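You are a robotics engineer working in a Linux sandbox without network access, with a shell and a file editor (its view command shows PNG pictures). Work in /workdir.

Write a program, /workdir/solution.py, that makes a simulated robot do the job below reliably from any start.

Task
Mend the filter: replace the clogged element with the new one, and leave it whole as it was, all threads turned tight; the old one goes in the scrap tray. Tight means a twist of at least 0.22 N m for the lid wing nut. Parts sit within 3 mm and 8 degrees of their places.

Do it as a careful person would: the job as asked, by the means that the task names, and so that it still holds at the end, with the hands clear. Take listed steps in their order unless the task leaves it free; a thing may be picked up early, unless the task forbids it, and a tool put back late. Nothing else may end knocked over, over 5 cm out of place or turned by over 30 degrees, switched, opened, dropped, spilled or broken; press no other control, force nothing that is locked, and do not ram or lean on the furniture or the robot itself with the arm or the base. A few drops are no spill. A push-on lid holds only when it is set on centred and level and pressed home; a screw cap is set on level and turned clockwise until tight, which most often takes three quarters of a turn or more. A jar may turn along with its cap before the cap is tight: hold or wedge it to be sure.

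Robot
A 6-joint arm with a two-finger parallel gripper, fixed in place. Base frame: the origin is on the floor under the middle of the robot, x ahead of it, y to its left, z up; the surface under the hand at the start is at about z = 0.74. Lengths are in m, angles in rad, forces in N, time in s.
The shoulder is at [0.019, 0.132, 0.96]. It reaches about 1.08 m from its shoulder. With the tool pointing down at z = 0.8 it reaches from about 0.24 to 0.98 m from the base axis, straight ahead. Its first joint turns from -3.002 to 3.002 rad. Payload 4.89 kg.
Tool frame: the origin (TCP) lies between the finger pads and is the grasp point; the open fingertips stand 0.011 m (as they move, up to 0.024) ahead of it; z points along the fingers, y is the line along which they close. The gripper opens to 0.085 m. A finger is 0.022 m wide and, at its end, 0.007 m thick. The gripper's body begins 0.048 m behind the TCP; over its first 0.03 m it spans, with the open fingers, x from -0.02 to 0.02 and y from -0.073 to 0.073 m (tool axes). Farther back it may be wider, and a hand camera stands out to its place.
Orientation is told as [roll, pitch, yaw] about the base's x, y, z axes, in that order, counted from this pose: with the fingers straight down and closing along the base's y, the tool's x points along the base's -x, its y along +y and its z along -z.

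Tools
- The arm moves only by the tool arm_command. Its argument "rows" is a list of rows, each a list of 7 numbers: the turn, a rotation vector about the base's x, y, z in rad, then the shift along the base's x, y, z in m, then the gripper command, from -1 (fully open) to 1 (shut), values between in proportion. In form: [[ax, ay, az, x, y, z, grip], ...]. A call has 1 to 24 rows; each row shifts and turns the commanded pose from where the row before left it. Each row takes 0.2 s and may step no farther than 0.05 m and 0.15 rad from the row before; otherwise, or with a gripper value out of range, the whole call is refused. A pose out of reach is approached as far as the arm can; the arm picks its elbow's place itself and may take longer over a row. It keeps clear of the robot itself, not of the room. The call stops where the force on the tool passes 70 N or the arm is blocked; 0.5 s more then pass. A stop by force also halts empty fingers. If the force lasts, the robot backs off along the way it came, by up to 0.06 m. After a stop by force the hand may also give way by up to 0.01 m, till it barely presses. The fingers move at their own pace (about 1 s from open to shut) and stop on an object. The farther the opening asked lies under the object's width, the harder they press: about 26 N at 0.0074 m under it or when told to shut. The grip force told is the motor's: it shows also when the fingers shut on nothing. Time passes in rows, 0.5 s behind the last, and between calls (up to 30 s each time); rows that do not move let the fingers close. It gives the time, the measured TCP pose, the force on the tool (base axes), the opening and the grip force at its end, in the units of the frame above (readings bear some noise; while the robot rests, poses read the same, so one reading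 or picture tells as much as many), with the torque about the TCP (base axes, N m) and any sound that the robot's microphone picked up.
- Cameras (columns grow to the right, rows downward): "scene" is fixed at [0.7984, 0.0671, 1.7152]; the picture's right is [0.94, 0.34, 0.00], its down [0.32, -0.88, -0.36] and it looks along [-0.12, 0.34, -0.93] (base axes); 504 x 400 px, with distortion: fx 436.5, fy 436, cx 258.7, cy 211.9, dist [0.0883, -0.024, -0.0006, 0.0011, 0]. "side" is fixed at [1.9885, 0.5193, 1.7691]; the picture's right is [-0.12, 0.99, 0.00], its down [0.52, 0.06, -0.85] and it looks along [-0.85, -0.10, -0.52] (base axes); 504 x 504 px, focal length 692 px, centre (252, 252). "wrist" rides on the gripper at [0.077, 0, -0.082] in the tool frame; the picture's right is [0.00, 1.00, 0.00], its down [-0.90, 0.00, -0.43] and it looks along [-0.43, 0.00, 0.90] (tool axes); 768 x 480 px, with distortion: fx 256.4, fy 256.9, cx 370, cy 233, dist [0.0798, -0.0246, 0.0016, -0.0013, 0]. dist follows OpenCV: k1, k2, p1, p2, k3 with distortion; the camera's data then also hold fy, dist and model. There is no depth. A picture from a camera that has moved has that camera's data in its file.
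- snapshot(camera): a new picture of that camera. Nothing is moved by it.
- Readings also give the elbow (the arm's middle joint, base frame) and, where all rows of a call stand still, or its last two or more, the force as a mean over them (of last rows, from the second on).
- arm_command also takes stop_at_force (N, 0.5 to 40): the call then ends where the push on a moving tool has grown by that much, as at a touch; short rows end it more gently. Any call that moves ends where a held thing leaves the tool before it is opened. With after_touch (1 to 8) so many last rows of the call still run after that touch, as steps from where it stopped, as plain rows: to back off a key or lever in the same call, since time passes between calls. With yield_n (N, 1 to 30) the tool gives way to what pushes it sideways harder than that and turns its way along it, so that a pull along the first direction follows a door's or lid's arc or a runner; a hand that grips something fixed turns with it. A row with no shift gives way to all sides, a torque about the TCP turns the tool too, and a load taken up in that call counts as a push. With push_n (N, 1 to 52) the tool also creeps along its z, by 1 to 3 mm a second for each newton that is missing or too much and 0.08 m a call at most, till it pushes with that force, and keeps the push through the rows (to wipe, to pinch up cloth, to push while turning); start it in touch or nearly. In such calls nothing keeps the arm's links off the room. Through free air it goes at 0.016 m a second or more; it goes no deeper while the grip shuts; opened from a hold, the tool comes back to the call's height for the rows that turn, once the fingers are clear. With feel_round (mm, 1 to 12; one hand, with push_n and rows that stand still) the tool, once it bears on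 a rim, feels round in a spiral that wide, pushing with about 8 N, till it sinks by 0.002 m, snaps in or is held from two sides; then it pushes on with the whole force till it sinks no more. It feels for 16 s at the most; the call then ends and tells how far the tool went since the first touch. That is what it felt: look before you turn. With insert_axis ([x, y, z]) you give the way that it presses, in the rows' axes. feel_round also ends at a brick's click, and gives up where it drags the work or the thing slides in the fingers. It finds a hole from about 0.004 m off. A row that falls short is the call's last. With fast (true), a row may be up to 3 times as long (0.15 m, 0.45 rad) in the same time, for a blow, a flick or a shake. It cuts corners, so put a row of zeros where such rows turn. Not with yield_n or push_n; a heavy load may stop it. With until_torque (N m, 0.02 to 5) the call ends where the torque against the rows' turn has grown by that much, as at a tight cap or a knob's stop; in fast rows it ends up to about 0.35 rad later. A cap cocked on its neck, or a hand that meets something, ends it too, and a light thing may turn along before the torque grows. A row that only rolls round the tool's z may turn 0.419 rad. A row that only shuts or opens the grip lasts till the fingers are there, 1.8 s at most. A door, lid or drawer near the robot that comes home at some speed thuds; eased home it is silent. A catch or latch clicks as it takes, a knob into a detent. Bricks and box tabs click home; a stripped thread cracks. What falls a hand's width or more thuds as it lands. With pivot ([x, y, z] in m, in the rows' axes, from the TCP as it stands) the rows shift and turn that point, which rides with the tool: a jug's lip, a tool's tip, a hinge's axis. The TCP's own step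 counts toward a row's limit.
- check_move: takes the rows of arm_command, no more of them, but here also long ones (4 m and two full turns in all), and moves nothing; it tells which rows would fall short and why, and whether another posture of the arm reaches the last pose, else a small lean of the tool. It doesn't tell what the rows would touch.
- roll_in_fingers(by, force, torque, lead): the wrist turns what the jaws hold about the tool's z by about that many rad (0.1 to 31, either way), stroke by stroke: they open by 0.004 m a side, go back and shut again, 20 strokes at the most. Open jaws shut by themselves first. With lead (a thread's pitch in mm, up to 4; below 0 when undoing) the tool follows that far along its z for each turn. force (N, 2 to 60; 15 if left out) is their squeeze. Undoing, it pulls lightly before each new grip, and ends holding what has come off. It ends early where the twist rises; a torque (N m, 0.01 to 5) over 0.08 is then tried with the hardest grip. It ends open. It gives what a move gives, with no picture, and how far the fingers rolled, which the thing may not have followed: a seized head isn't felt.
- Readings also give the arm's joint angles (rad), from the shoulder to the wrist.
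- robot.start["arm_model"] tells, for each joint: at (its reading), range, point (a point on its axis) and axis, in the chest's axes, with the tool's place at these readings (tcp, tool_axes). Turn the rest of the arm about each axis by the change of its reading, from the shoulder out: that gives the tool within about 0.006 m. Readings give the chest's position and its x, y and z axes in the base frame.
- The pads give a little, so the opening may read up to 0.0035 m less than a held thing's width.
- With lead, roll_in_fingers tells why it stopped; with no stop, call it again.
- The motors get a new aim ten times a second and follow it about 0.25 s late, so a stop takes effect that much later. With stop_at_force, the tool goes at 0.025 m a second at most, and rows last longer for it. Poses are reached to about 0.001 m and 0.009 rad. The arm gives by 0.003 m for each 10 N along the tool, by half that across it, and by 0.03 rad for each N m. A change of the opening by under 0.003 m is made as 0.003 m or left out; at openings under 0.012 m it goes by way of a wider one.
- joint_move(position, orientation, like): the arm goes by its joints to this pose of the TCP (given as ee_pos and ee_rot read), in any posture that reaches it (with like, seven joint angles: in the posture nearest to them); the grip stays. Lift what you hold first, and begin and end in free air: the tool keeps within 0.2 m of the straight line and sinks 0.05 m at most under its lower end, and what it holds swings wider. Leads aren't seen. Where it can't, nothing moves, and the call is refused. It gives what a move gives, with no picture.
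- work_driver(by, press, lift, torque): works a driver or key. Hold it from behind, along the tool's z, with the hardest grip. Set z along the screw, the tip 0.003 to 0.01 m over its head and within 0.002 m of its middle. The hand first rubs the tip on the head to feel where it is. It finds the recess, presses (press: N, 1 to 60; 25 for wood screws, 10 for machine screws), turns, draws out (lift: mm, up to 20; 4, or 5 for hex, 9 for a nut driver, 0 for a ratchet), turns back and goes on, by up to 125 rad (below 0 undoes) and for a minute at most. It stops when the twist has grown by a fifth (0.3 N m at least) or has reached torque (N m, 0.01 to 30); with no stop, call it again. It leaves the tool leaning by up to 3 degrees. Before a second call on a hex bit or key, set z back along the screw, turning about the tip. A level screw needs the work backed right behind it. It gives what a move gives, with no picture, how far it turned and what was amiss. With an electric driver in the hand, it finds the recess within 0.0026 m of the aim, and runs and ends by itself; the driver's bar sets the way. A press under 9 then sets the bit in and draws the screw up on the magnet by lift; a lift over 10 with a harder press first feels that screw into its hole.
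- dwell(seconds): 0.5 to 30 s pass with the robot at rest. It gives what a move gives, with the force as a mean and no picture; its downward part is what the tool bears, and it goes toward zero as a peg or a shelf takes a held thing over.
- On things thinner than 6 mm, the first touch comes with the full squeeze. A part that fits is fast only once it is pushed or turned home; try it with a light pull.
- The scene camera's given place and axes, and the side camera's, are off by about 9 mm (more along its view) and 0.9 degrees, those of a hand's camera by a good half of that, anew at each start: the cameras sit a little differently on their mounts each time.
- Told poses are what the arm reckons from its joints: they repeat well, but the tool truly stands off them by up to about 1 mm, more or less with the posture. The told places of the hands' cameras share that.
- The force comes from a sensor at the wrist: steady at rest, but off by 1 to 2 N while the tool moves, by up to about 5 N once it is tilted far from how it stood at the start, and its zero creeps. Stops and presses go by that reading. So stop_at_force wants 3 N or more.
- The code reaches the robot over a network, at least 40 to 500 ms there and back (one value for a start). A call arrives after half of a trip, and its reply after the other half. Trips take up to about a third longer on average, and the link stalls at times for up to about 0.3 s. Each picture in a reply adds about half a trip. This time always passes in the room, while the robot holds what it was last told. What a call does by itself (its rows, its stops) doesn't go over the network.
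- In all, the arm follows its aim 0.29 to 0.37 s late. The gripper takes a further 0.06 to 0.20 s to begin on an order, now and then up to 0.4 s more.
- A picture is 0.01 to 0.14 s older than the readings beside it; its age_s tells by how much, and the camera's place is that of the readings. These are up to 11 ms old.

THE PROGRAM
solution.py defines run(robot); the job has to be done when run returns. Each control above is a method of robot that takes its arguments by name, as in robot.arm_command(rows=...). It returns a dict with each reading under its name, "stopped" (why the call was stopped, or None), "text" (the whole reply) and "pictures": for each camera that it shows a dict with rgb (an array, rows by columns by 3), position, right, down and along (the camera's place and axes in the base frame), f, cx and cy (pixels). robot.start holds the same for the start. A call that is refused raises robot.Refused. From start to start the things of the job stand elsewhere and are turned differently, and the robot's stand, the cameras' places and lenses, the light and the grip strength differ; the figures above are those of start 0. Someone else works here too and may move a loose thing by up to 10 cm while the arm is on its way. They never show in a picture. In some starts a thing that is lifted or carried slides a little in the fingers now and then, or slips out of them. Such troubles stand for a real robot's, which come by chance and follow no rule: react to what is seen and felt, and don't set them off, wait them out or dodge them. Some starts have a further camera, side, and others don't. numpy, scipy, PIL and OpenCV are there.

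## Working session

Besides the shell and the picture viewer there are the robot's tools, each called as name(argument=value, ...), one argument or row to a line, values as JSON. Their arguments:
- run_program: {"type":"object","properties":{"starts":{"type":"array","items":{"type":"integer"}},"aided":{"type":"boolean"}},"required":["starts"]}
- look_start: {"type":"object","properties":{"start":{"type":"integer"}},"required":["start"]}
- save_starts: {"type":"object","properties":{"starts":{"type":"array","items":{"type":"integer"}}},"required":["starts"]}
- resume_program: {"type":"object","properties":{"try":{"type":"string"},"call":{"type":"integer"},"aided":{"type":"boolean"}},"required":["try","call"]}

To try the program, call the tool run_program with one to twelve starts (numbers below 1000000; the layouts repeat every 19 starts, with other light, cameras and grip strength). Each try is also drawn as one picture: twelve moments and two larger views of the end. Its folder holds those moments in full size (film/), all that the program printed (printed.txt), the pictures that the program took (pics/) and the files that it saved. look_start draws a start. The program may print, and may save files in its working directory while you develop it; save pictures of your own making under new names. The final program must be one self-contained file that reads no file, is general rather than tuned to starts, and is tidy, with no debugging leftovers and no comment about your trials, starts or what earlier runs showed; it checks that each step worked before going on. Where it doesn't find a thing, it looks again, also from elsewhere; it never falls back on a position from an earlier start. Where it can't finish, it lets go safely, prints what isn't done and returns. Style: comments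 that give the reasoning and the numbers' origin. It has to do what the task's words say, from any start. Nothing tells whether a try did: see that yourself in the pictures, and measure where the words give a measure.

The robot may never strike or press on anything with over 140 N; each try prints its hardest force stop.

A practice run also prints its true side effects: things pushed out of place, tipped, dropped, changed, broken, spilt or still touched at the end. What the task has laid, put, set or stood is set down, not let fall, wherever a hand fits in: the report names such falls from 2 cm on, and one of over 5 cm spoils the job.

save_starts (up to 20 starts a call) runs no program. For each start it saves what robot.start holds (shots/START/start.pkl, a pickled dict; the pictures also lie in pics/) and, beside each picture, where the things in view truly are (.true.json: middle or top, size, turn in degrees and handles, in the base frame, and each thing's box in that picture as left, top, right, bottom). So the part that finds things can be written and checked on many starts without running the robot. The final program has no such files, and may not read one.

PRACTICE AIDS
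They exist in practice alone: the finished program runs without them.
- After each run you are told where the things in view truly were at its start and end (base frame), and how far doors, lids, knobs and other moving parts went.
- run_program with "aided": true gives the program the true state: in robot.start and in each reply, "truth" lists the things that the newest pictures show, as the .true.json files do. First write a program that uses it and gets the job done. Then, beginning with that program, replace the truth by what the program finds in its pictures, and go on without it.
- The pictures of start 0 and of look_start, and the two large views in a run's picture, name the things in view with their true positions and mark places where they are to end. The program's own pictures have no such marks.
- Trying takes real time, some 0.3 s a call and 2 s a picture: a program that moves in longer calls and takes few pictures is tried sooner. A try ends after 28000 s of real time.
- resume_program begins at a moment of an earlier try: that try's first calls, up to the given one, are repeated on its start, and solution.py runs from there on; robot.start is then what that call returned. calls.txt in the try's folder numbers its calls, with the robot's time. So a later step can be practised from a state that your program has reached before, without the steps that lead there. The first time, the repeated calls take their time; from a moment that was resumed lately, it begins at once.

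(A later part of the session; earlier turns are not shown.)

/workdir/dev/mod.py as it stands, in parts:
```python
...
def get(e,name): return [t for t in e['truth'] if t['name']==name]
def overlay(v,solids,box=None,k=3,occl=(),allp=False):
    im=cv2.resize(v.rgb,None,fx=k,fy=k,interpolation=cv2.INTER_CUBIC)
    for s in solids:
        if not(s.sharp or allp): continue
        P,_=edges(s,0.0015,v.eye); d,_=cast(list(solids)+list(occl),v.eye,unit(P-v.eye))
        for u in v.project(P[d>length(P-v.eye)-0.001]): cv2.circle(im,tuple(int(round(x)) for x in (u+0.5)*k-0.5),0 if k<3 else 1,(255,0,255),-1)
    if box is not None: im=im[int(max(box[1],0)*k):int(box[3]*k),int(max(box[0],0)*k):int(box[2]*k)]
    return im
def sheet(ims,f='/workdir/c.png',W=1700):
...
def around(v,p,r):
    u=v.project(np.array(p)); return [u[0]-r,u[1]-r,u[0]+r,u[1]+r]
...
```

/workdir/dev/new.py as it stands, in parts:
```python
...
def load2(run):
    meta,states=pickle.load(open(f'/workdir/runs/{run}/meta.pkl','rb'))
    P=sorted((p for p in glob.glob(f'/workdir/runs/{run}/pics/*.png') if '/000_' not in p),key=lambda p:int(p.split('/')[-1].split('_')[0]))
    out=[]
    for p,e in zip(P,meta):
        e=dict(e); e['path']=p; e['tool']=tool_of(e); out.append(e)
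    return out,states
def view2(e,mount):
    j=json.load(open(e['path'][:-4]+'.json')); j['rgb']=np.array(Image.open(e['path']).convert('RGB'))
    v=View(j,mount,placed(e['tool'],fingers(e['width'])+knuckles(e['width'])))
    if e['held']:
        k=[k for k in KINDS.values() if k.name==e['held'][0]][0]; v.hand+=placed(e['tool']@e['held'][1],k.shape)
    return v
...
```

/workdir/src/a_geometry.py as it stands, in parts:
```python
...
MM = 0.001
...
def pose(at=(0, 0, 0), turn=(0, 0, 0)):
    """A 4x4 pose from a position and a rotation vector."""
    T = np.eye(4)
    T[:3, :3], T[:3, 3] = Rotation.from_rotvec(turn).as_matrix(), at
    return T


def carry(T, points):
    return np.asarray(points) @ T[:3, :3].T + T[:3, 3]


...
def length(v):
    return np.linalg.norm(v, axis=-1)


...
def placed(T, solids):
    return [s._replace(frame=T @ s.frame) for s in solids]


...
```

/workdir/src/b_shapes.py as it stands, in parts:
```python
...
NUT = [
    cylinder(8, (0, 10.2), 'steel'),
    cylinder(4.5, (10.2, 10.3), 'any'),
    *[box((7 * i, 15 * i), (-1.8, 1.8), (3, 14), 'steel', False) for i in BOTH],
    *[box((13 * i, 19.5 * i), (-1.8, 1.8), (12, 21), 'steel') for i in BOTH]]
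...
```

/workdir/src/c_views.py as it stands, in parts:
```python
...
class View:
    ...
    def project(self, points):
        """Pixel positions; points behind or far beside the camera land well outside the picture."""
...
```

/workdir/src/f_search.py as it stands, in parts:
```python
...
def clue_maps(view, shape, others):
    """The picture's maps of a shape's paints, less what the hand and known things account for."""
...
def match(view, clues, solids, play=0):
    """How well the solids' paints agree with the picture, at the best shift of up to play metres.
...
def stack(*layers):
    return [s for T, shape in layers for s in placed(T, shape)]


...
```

```bash
cd /workdir/dev && cat > t42.py <<'EOF'
from new import *
# crops of a lost part: run name first last
ims=[]
for spec in sys.argv[1:]:
    run,name,ks=spec.split(':'); D,S=load2('022_start'+run)
    for k in map(int,ks.split(',')):
        e=D[k-1]; v=view2(e,S[0]['mount']); L=get(e,name.replace('_',' '))
        if not L: continue
        t=min(L,key=lambda t:length(np.array(t['centre'])[:2]-e['tool'][:2,3])+abs(t['centre'][2]-0.75))
        print(run,k,{a:b for a,b in t.items() if a not in('name','box')})
        r=max(t['size'])*0.9*v.focal[0]/length(v.eye-t['centre']); r=max(r,25)
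        ims.append(overlay(v,[],around(v,t['centre'],r),k=280/(2*r)))
sheet(ims)
EOF
grep -h 'sighting\|candidates' ../runs/022_start1002/log.txt | sed 's/  */ /g' | cut -c1-250 | sed -n 10,22p; python t42.py 1002:lid_wing_nut:78,79,80,81,82 1006:lid_wing_nut:25,26,27,28,29 1008:lid_wing_nut:13,14,15,16,17 1003:filter_lid:24,25,26,27,28 | cut -c1-330
```

```text
356 683 sighting wing nut seated [629.4 399. 876. ] 0.00 err [-121.6 26. 139.5] yaw -10.8 tilt 119
356 683 sighting wing nut seated [629.4 399. 878.2] 0.00 err [-121.6 26. 141.7] yaw -9.5 tilt 119
356 683 sighting wing nut seated [629.4 399. 880.5] 0.00 err [-121.6 26. 144. ] yaw -9.1 tilt 119
356 683 sighting wing nut seated [546.3 318.1 876. ] 0.00 err [ 77.3 16.1 136.5] yaw 26.6 tilt 0
356 683 sighting wing nut seated [546.3 318.1 878.2] 0.00 err [ 77.3 16.1 138.7] yaw 26.5 tilt 0
356 683 sighting wing nut seated [546.3 318.1 880.5] 0.00 err [ 77.3 16.1 141. ] yaw 64.8 tilt 0
356 683 sighting wing nut loose [738.1 377.6 748.3] 0.00 err [-3.2 0.5 1.3] yaw -0.3 tilt 119
356 683 sighting wing nut loose [746.2 375.7 740. ] 0.00 err [-4.8 2.7 3.5] yaw -19.3 tilt 119
363 704 candidates wing nut [(array([745.9, 380.2, 748.3]), np.False_, 'err [3. 0.6 1.3] yaw -16.4 tilt 119')] cpu 0.8
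363 704 sighting wing nut seated [629.4 399. 876. ] 0.00 err [-121.6 26. 139.5] yaw -47.3 tilt 119
363 704 sighting wing nut seated [629.4 399. 878.2] 0.00 err [-121.6 26. 141.7] yaw -47.2 tilt 119
363 704 sighting wing nut seated [629.4 399. 880.5] 0.00 err [-121.6 26. 144. ] yaw -47.1 tilt 119
363 704 sighting wing nut seated [546.3 318.1 876. ] 0.00 err [ 77.3 16.1 136.5] yaw 65.9 tilt 0
1002 78 {'centre': [0.751, 0.373, 0.747], 'size': [0.04, 0.017, 0.021], 'yaw': -113.0, 'tilt': 119, 'foot_top_z': [0.734, 0.759]}
1002 79 {'centre': [0.751, 0.373, 0.747], 'size': [0.04, 0.017, 0.021], 'yaw': -113.0, 'tilt': 119, 'foot_top_z': [0.734, 0.759]}
1002 80 {'centre': [0.751, 0.373, 0.747], 'size': [0.04, 0.017, 0.021], 'yaw': -113.0, 'tilt': 119, 'foot_top_z': [0.734, 0.759]}
1002 81 {'centre': [0.751, 0.373, 0.747], 'size': [0.04, 0.017, 0.021], 'yaw': -113.0, 'tilt': 119, 'foot_top_z': [0.734, 0.759]}
1002 82 {'centre': [0.751, 0.373, 0.747], 'size': [0.04, 0.017, 0.021], 'yaw': -113.0, 'tilt': 119, 'foot_top_z': [0.734, 0.759]}
1006 25 {'centre': [0.51, 0.202, 0.747], 'size': [0.04, 0.017, 0.021], 'yaw': -110.0, 'tilt': 119, 'foot_top_z': [0.734, 0.759]}
1006 26 {'centre': [0.51, 0.202, 0.747], 'size': [0.04, 0.017, 0.021], 'yaw': -110.0, 'tilt': 119, 'foot_top_z': [0.734, 0.759]}
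1006 27 {'centre': [0.51, 0.202, 0.747], 'size': [0.04, 0.017, 0.021], 'yaw': -110.0, 'tilt': 119, 'foot_top_z': [0.734, 0.759]}
1006 28 {'centre': [0.51, 0.202, 0.747], 'size': [0.04, 0.017, 0.021], 'yaw': -110.0, 'tilt': 119, 'foot_top_z': [0.734, 0.759]}
1006 29 {'centre': [0.51, 0.202, 0.747], 'size': [0.04, 0.017, 0.021], 'yaw': -110.0, 'tilt': 119, 'foot_top_z': [0.734, 0.759]}
1008 13 {'centre': [0.627, 0.258, 0.75], 'size': [0.04, 0.017, 0.021], 'yaw': -139.0, 'tilt': 158, 'foot_top_z': [0.738, 0.763]}
1008 14 {'centre': [0.627, 0.258, 0.75], 'size': [0.04, 0.017, 0.021], 'yaw': -139.0, 'tilt': 158, 'foot_top_z': [0.738, 0.763]}
1008 15 {'centre': [0.627, 0.258, 0.75], 'size': [0.04, 0.017, 0.021], 'yaw': -139.0, 'tilt': 158, 'foot_top_z': [0.738, 0.763]}
1008 16 {'centre': [0.627, 0.258, 0.75], 'size': [0.04, 0.017, 0.021], 'yaw': -139.0, 'tilt': 158, 'foot_top_z': [0.738, 0.763]}
1008 17 {'centre': [0.627, 0.258, 0.75], 'size': [0.04, 0.017, 0.021], 'yaw': -139.0, 'tilt': 158, 'foot_top_z': [0.738, 0.763]}
1003 24 {'centre': [0.756, 0.176, 0.768], 'size': [0.138, 0.068, 0.058], 'yaw': 84.0, 'tilt': 134, 'foot_top_z': [0.706, 0.831]}
1003 25 {'centre': [0.756, 0.176, 0.768], 'size': [0.138, 0.068, 0.058], 'yaw': 84.0, 'tilt': 134, 'foot_top_z': [0.706, 0.831]}
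1003 26 {'centre': [0.756, 0.176, 0.768], 'size': [0.138, 0.068, 0.058], 'yaw': 84.0, 'tilt': 134, 'foot_top_z': [0.706, 0.831]}
1003 27 {'centre': [0.756, 0.176, 0.768], 'size': [0.138, 0.068, 0.058], 'yaw': 84.0, 'tilt': 134, 'foot_top_z': [0.706, 0.831]}
1003 28 {'centre': [0.756, 0.176, 0.768], 'size': [0.138, 0.068, 0.058], 'yaw': 84.0, 'tilt': 134, 'foot_top_z': [0.706, 0.831]}
```

View /workdir/c.png

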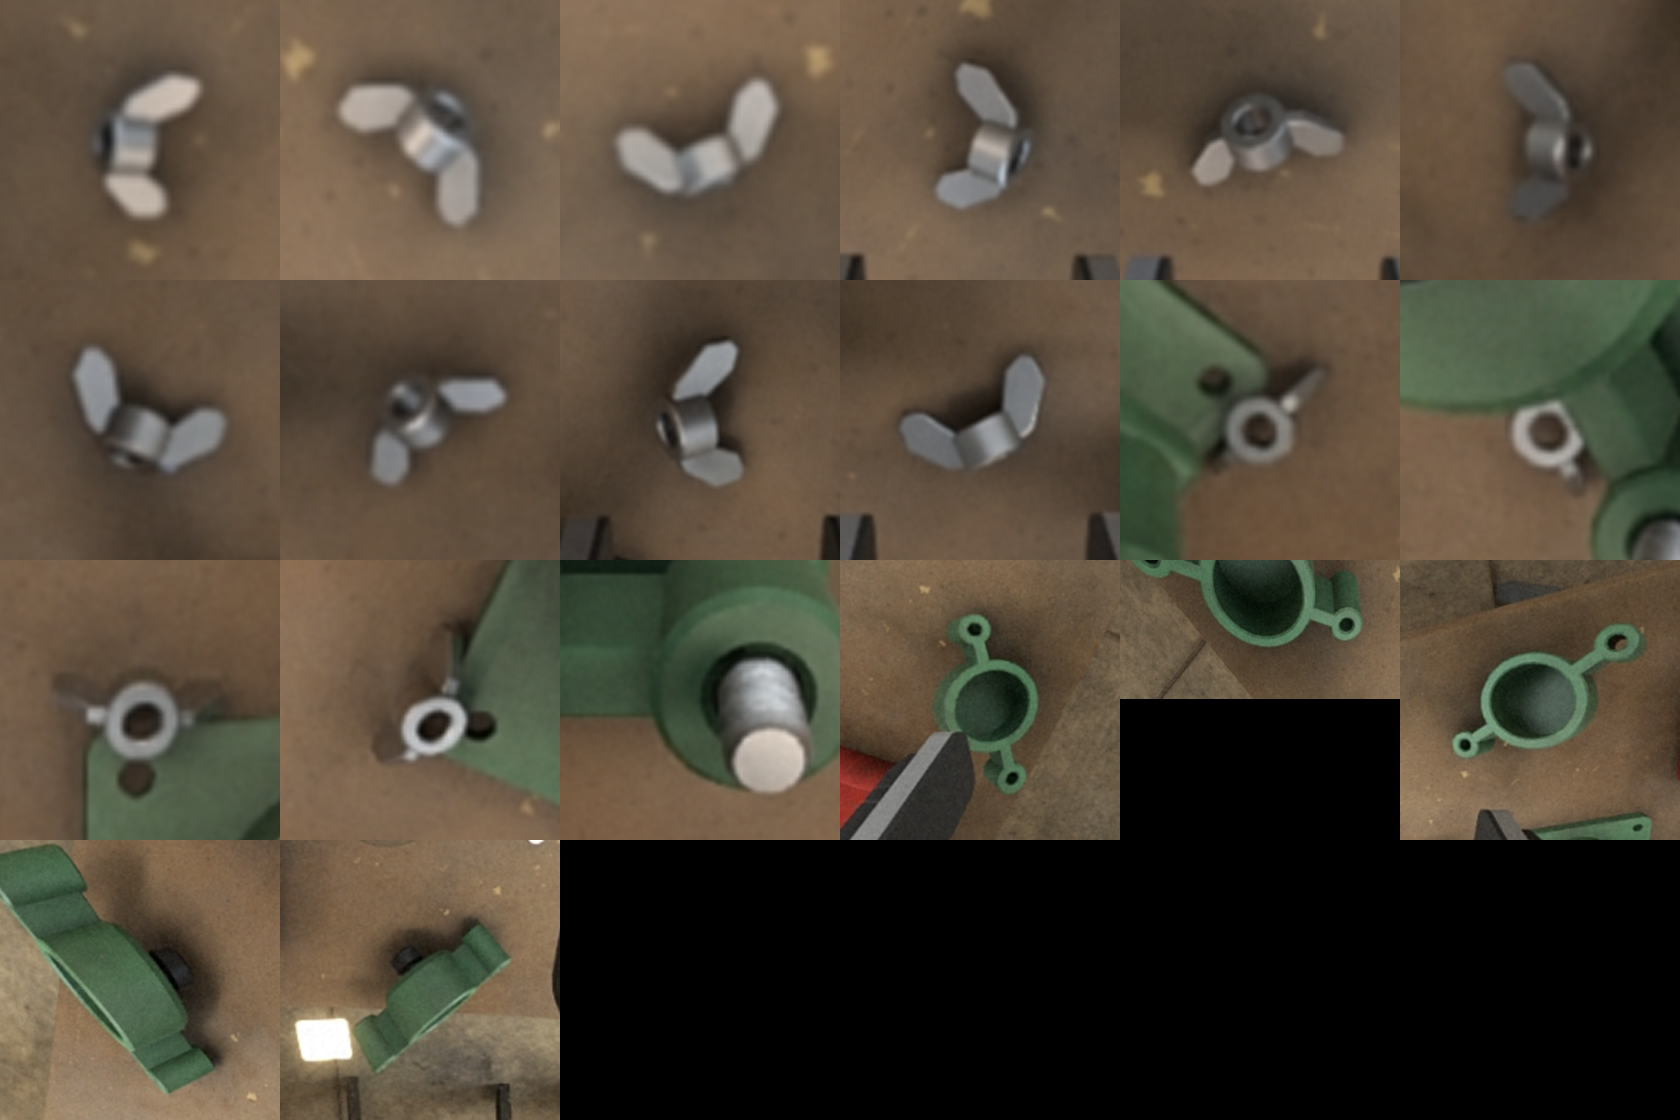

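```bash
cd /workdir && for d in runs/014* runs/018* runs/021* runs/022*; do awk -v r=$(basename $d) '/INJECTED/{inj=1} /slipped out/{s=1; kind=inj?"inj":"nat"; inj=0; at=$1} s&&/> find/{w=1} w&&/sighting.*loose|candidates.*tilt|track .*tilt/{match($0,/tilt [0-9]+/); t=substr($0,RSTART,RLENGTH); if($0 !~ /seated/){print r, at, kind, $3,$4,$5, t; s=0; w=0}}' $d/log.txt; done | sed 's/\[(array.*(\[[0-9.,]*//' | sort -k5,5 -k3,3
```

```text
022_start1001 266 inj track clogged element tilt 0
022_start1018 258 inj track clogged element tilt 0
022_start1018 280 inj track clogged element tilt 0
022_start1018 305 inj candidates clogged element tilt 0
014_start6 190 nat track clogged element tilt 0
022_start1000 164 inj track lid 2 tilt 0
022_start1003 164 inj candidates lid  tilt 134
014_start1 159 nat track lid 3 tilt 0
014_start1 180 nat track lid 3 tilt 0
018_start10 241 nat candidates lid  tilt 0
021_start1035 163 nat candidates lid  tilt 0
022_start1002 216 inj track new element tilt 0
022_start1002 238 inj track new element tilt 0
022_start1002 260 inj track new element tilt 0
022_start1004 238 inj candidates new element tilt 0
022_start1010 261 inj candidates new element tilt 0
022_start1010 284 inj candidates new element tilt 0
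022_start1033 261 inj candidates new element tilt 90
022_start1010 204 inj candidates spring  tilt 0
022_start1033 203 inj sighting spring loose 
022_start1000 361 inj candidates wing nut tilt 0
022_start1000 387 inj candidates wing nut tilt 0
022_start1001 149 inj track wing nut tilt 0
022_start1001 174 inj candidates wing nut tilt 0
022_start1001 197 inj candidates wing nut tilt 0
022_start1002 347 inj candidates wing nut tilt 119
022_start1004 149 inj candidates wing nut tilt 0
022_start1006 148 inj candidates wing nut tilt 0
022_start1008 85 inj candidates wing nut tilt 158
022_start1010 148 inj track wing nut tilt 0
022_start1018 188 inj track wing nut tilt 0
022_start1033 148 inj track wing nut tilt 0
021_start4 370 nat candidates wing nut tilt 0
021_start4 88 nat candidates wing nut tilt 0
022_start1006 174 nat candidates wing nut tilt 119
022_start1018 165 nat track wing nut tilt 0
```

```bash
cd /workdir && for s in 1003 1005; do grep -B9 -A3 'INJECTED DROP lid' runs/022_start$s/log.txt | sed 's/  */ /g' | cut -c1-170; echo; done; awk '$1>=296 && $1<=345' runs/022_start1018/log.txt | grep -v sighting | sed 's/  */ /g' | cut -c1-170
```

```text
160 369 track housing 2 pic 20 s 0.51 c 0.93 moved [0.3 0. 0. ] -0.0 err [ 0.5 -0.2 0. ] yaw 0.2 tilt 0
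160 369 track lid 2 pic 20 s 0.59 c 0.00 moved [ 0. 0. -0.] 0.0 err [ 0.9 -0. 0. ] yaw 0.1 tilt 0
161 374 . 8 d [ -0.1 0.4 -51.5] r 0.00 {'stop_at_force': 4} -> [589. 290.8 866.2] w 84.8 F [-0.4 0.6 -0.9] Mz 0.03 q6 -0.51
162 376 . 1 d [0. 0. 0.] r 0.00 -> [588.9 290.9 866.4] w 68.0 F [-0.4 0.5 -0.5] Mz 0.05 q6 -0.51
163 378 . 5 d [ 0. 0. 71.] r 0.00 -> [589.1 291. 936.7] w 68.0 F [-0.4 1. -3.2] Mz 0.01 q6 -0.51
163 378 > park
163 378 > choose_spot
163 378 = spot [ 56.5 -141.9 0. ] cpu 0.0
163 378 > set_down
163 378 INJECTED DROP lid
164 383 . 10 d [139.9 -60.1 0. ] r -0.39 -> [729.2 230.8 936.7] w 0.0 F [ 0.2 0.5 -0.2] Mz 0.04 q6 -0.25
164 383 !! Setback a part slipped out of the fingers
164 383 > recover

160 365 track housing 2 pic 20 s 0.45 c 0.93 moved [0.1 0.2 0. ] 0.1 err [ 0. -0.7 0. ] yaw 0.1 tilt 0
160 365 track lid 2 pic 20 s 0.57 c 0.00 moved [ 0. -0. -0.1] -0.0 err [-0.4 -0.3 0. ] yaw 0.1 tilt 0
161 370 . 8 d [ -0.1 -0.5 -50.9] r -0.00 {'stop_at_force': 4} -> [623.6 326.5 866.1] w 85.2 F [-0.2 0.1 0.5] Mz 0.01 q6 -0.47
162 373 . 1 d [0. 0. 0.] r 0.00 -> [623.6 326.6 866.3] w 68.0 F [-0.8 0. 0.6] Mz 0.02 q6 -0.47
163 375 . 5 d [ 0. 0. 71.] r 0.00 -> [623.2 326.5 937.6] w 68.0 F [-0.3 -0.4 -3.1] Mz -0.01 q6 -0.47
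163 375 > park
163 375 > choose_spot
163 375 = spot [ 57.1 -141.7 0. ] cpu 0.0
163 375 > set_down
163 375 INJECTED DROP lid
164 379 . 9 d [112.4 -47.7 0. ] r -0.31 -> [736. 278.8 937.4] w 0.0 F [-0.1 0. -0.1] Mz 0.00 q6 -0.27 heard: thud
164 379 !! Setback a part slipped out of the fingers
164 379 > recover

296 568 . 9 d [-0.3 -0.3 0. ] r 1.05 -> [623.4 257.2 940. ] w 69.9 F [-0.5 0.4 -0.7] Mz -0.01 q6 -0.05
297 568 track housing 1 pic 62 s 0.53 c 0.94 moved [0. 0.2 0.2] 0.1 err [0.9 0.3 0. ] yaw -0.2 tilt 0
297 568 track clogged element 1 pic 62 s 0.60 c 0.00 moved [ 0.2 -0.3 -0.1] 0.0 err [ 1.2 0.9 -0. ] yaw 0.0 tilt 0
298 572 . 5 d [ -0.2 -0.3 -50.3] r -0.00 {'stop_at_force': 5} -> [623.5 257.4 888.6] w 69.9 F [ 0.1 0.3 -0.4] Mz 0.02 q6 -0.05
299 572 track housing 1 pic 63 s 0.50 c 0.96 moved [ 0.1 -0.1 0.5] -0.1 err [ 1.1 0.1 -0. ] yaw -0.2 tilt 0
299 572 track clogged element 1 pic 63 s 0.47 c 0.00 moved [ 0.3 -0. 0.2] 0.0 err [1.7 0.6 0. ] yaw 0.0 tilt 0
299 572 track housing 2 pic 63 s 0.52 c 0.96 moved [-0.2 0.2 0.7] 0.0 err [ 1. 0.2 -0. ] yaw -0.2 tilt 0
299 572 track clogged element 2 pic 63 s 0.52 c 0.00 moved [-0.2 0.1 0.2] -0.0 err [1.4 0.8 0. ] yaw 0.0 tilt 0
300 574 . 6 d [ -0.1 -0.6 -24.5] r -0.00 {'stop_at_force': 4} -> [623. 256.2 864.9] w 69.9 F [-0.1 0.2 -0.1] Mz -0.01 q6 -0.05
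301 576 . 1 d [0. 0. 0.] r 0.00 -> [623. 256.3 865.1] w 49.3 F [0.1 0.3 0.4] Mz -0.01 q6 -0.05
302 578 . 7 d [ 0. 0. 108.] r 0.00 -> [622.5 256.2 972.6] w 49.3 F [ 0.2 0.3 -2.5] Mz -0.02 q6 -0.05
303 580 . 3 d [ 0. 0. 40.] r 0.00 -> [ 622.7 256.3 1013.2] w 49.3 F [ 0.4 0.7 -2.5] Mz -0.01 q6 -0.05
304 582 . 8 d [ -13. -212.5 0. ] r -0.52 -> [ 609.3 43.8 1012.6] w 49.3 F [ 0. 0.8 -2.2] Mz 0.00 q6 0.09
304 582 INJECTED DROP clogged element
305 586 . 8 d [ 0. 0. -100.5] r 0.00 -> [609.7 43.3 912.6] w 0.0 F [-0.1 0.3 -0.6] Mz 0.00 q6 0.09 heard: thud
305 586 !! Setback a part slipped out of the fingers
305 586 > recover
305 586 > withdraw
306 588 . 1 d [0. 0. 0.] r 0.00 -> [609.7 43.3 912.6] w 69.3 F [ 0.1 -0.1 -0.3] Mz -0.01 q6 0.09
307 589 . 3 d [-0.1 0. 30. ] r 0.00 -> [609.5 43.4 942.5] w 69.3 F [ 0.1 0.6 -0.9] Mz -0.01 q6 0.09
307 589 > find clogged element
308 590 . 2 d [0. 0. 7.5] r 0.00 -> [609.3 43.3 949.9] w 69.3 F [-0.1 0.9 -0.9] Mz -0.01 q6 0.09
309 594 . 15 d [ 0.7 -0.2 0. ] r -1.91 -> [610.9 43.2 949.7] w 69.3 F [ 0. 0.4 -0.7] Mz -0.01 q6 2.00
311 598 . 16 d [-0.7 -0. 0. ] r 2.00 -> [610.8 43.2 949.7] w 69.3 F [ 0.2 0.4 -0.3] Mz -0.01 q6 -0.00
313 602 . 16 d [-0.6 -0. 0. ] r 2.00 -> [610.9 43.2 949.6] w 69.3 F [ 0.4 0.2 -0.6] Mz -0.01 q6 -2.00
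314 602 candidates clogged element [(array([608.7, 44.7, 744. ]), np.True_, 'err [0.7 0.7 0. ] yaw 0.0 tilt 0')] cpu 2.4
315 607 . 9 d [-2.2 1.5 0. ] r -1.00 -> [608.7 45.1 949.6] w 69.3 F [ 0.3 0.5 -0.6] Mz -0.01 q6 -1.00
316 608 . 2 d [ 0. 0. -23.6] r 0.00 -> [608.7 45.2 926.1] w 69.3 F [ 0.2 0.2 -0.1] Mz 0.01 q6 -1.00
318 612 . 16 d [ 0. -0.5 0. ] r -2.00 -> [608.6 45.1 926.2] w 69.3 F [-0.2 0.5 -1. ] Mz 0.01 q6 1.00
319 612 track clogged element 2 pic 68 s 0.62 c 0.08 moved [-0.4 0.1 0.3] -0.1 err [ 0.4 0.8 -0. ] yaw 0.0 tilt 0
319 612 > scrap
319 612 > fetch clogged element
319 612 > pick clogged element
319 612 > reach clogged element
319 612 grip cost 0.20 opening 69 lean 0 cpu 0.2
320 614 . 2 d [0. 0. 5.5] r 0.00 -> [608.7 45. 931.4] w 69.3 F [ 0.6 0.5 -1. ] Mz 0.00 q6 1.00
321 615 . 4 d [-0.2 -0.3 0. ] r 0.38 -> [608.7 45. 931.2] w 69.3 F [ 0.2 0.2 -0.6] Mz 0.01 q6 0.62
322 615 track clogged element 1 pic 69 s 0.62 c 0.24 moved [-0.4 0.3 0.2] 0.0 err [ 0.1 1. -0. ] yaw 0.0 tilt 0
323 619 . 5 d [ -0.6 0. -49.5] r -0.00 {'stop_at_force': 5} -> [607.6 45. 882.1] w 69.3 F [ 0.4 0.7 -0.2] Mz -0.02 q6 0.62
324 619 track clogged element 1 pic 70 s 0.62 c 0.38 moved [-0.5 0.1 0.8] -0.0 err [-0.3 1. -0. ] yaw 0.0 tilt 0
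324 619 track clogged element 2 pic 70 s 0.62 c 0.38 moved [-0. 0.2 0.9] 0.3 err [-0.2 1. -0. ] yaw 0.0 tilt 0
325 621 . 6 d [ 0.2 0. -26. ] r 0.00 {'stop_at_force': 4} -> [607.9 45.1 855.9] w 69.3 F [ 0.4 0. -0.4] Mz 0.00 q6 0.62
326 621 colour at grip 0.42
327 624 . 1 d [0. 0. 0.] r 0.00 -> [607.9 45.2 856.1] w 49.3 F [-0.2 1.2 -0.2] Mz 0.02 q6 0.62
328 625 . 4 d [ 0.3 -0.1 40. ] r 0.00 -> [608. 45.1 896.5] w 49.3 F [ 0.3 0.8 -3. ] Mz -0.01 q6 0.62
329 626 . 2 d [ 0. 0. 14.6] r 0.00 -> [608. 45. 910.8] w 49.3 F [ 0.3 0.4 -2.6] Mz -0.01 q6 0.62
330 628 . 3 d [ 1.9 -1.5 0. ] r 0.26 -> [610.2 43.5 910.7] w 49.3 F [-0.2 0.4 -2.5] Mz -0.03 q6 0.36
331 628 inhand clogged element pic 72 s 0.58 [-0.2 0.3 -0.9] [-0.1 0.7 -0. ] working err [-0.7 0.5 0.6] yaw 0.0 tilt 0
331 628 track scrap tray 1 pic 72 s 0.53 c 0.91 moved [ 1.2 -0.1 0.2] -0.1 err [ 1.2 -0.5 0.5] yaw -0.1 tilt 0
331 628 > set_down
332 628 inhand clogged element pic 73 s 0.58 [ 0.2 0.5 -1.2] [0.1 0.2 0. ] working err [-0.7 0.5 0.6] yaw 0.0 tilt 0
333 632 . 12 d [ -0.3 0.1 -60.6] r 0.00 {'stop_at_force': 4} -> [609.8 43.5 856.1] w 49.3 F [0.2 0.4 0.1] Mz 0.01 q6 0.36
333 632 > let_go
334 633 . 1 d [0. 0. 0.] r 0.00 -> [609.8 43.5 856.1] w 69.3 F [ 0.2 0.2 -0.1] Mz -0.01 q6 0.36
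335 635 . 5 d [ 0.5 -0.1 65.7] r 0.00 -> [610.2 43.4 921.7] w 69.3 F [ 0.5 0.4 -0.8] Mz -0.03 q6 0.36
336 635 track clogged element 1 pic 74 s 0.67 c 0.45 moved [0.2 0.2 0.3] 0.0 err [0.2 0.6 0. ] yaw 0.0 tilt 0
336 635 STEP DONE 6
336 635 > fit new element housing
336 635 > fetch new element
336 635 > pick new element
336 635 > reach new element
336 635 grip cost 0.23 opening 69 lean 0 cpu 0.2
337 636 . 2 d [0. 0. 6.] r 0.00 -> [609.8 43.4 927.8] w 69.3 F [ 0.8 0.3 -0.8] Mz -0.01 q6 0.36
338 639 . 11 d [243.1 224.9 0. ] r 0.52 -> [852.7 269. 927.4] w 69.3 F [ 0.2 0. -0.6] Mz -0.01 q6 0.17
339 639 track new element 1 pic 75 s 0.62 c 0.84 moved [-0.2 -0.4 0.1] 0.1 err [ 1.2 -0.1 0. ] yaw 0.0 tilt 0
340 642 . 5 d [ 0.5 -1.1 -49.7] r -0.00 {'stop_at_force': 5} -> [853.5 267.2 877.6] w 69.3 F [ 0.5 0.4 -0.2] Mz 0.00 q6 0.17
341 642 track new element 1 pic 76 s 0.55 c 0.84 moved [-0.5 -0.3 0.4] 0.1 err [ 0.8 -0.4 0. ] yaw 0.0 tilt 0
341 642 track new element 2 pic 76 s 0.58 c 0.84 moved [-0.1 0.1 0.4] -0.1 err [ 0.9 -0.3 0. ] yaw 0.0 tilt 0
342 645 . 6 d [ -0.6 0.5 -25.5] r -0.00 {'stop_at_force': 4} -> [853.5 268. 852.9] w 69.3 F [ 0.2 0.5 -0.2] Mz 0.00 q6 0.17
343 645 colour at grip 0.84
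344 647 . 1 d [0. 0. 0.] r 0.00 -> [853.5 267.9 853.1] w 49.3 F [ 0.4 0.3 -0.3] Mz 0.01 q6 0.17
345 649 . 3 d [-0.1 0.1 40. ] r 0.00 -> [853.6 267.9 892.6] w 49.3 F [ 0.1 0.8 -2.3] Mz -0.02 q6 0.17
345 649 > insert housing
```

```bash
cd /workdir/dev && cat > t43.py <<'EOF'
from new import *
# rectify lying nuts onto their wing plane
ims=[]
for run,ks in(('1002',(79,80,81,82)),('1006',(25,27,28,29))):
    D,S=load2('022_start'+run)
    for k in ks:
        e=D[k-1]; v=view2(e,S[0]['mount']); t=[t for t in get(e,'lid wing nut') if t['tilt']>90][0]
        best=None
        for sg in (1,-1):
            T=pose(t['centre'],np.radians(t['yaw'])*Z)@pose(turn=sg*np.radians(119)*X)@pose(-0.0105*Z)
            sc=match(v,clue_maps(v,NUT,[])[0],placed(T,NUT),0)[0]
            if best is None or sc>best[0]: best=sc,T,sg
        T=best[1]; xs,zs=np.meshgrid(np.arange(-25,25,1/8.),np.arange(28,-7,-1/8.))
        P=carry(T,np.stack([xs,np.full_like(xs,1.8*best[2]),zs],-1)*MM)
        im=cv2.remap(v.rgb,v.project(P).astype(np.float32),None,cv2.INTER_CUBIC)
        for x in range(-20,21,5): im[:,int((x+25)*8)]=im[:,int((x+25)*8)]//2+[0,0,120]
        for z in range(0,26,5): im[int((28-z)*8)]=im[int((28-z)*8)]//2+[0,0,120]
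        ims.append(im); print(run,k,best[0],best[2])
sheet(ims)
EOF
python t43.py
```

```text
1002 79 0.7419012784957886 -1
1002 80 0.5534720420837402 -1
1002 81 0.7609882354736328 -1
1002 82 0.7789328098297119 -1
1006 25 0.6957494616508484 1
1006 27 0.6787049770355225 1
1006 28 0.7239512801170349 1
1006 29 0.7322617173194885 1
```

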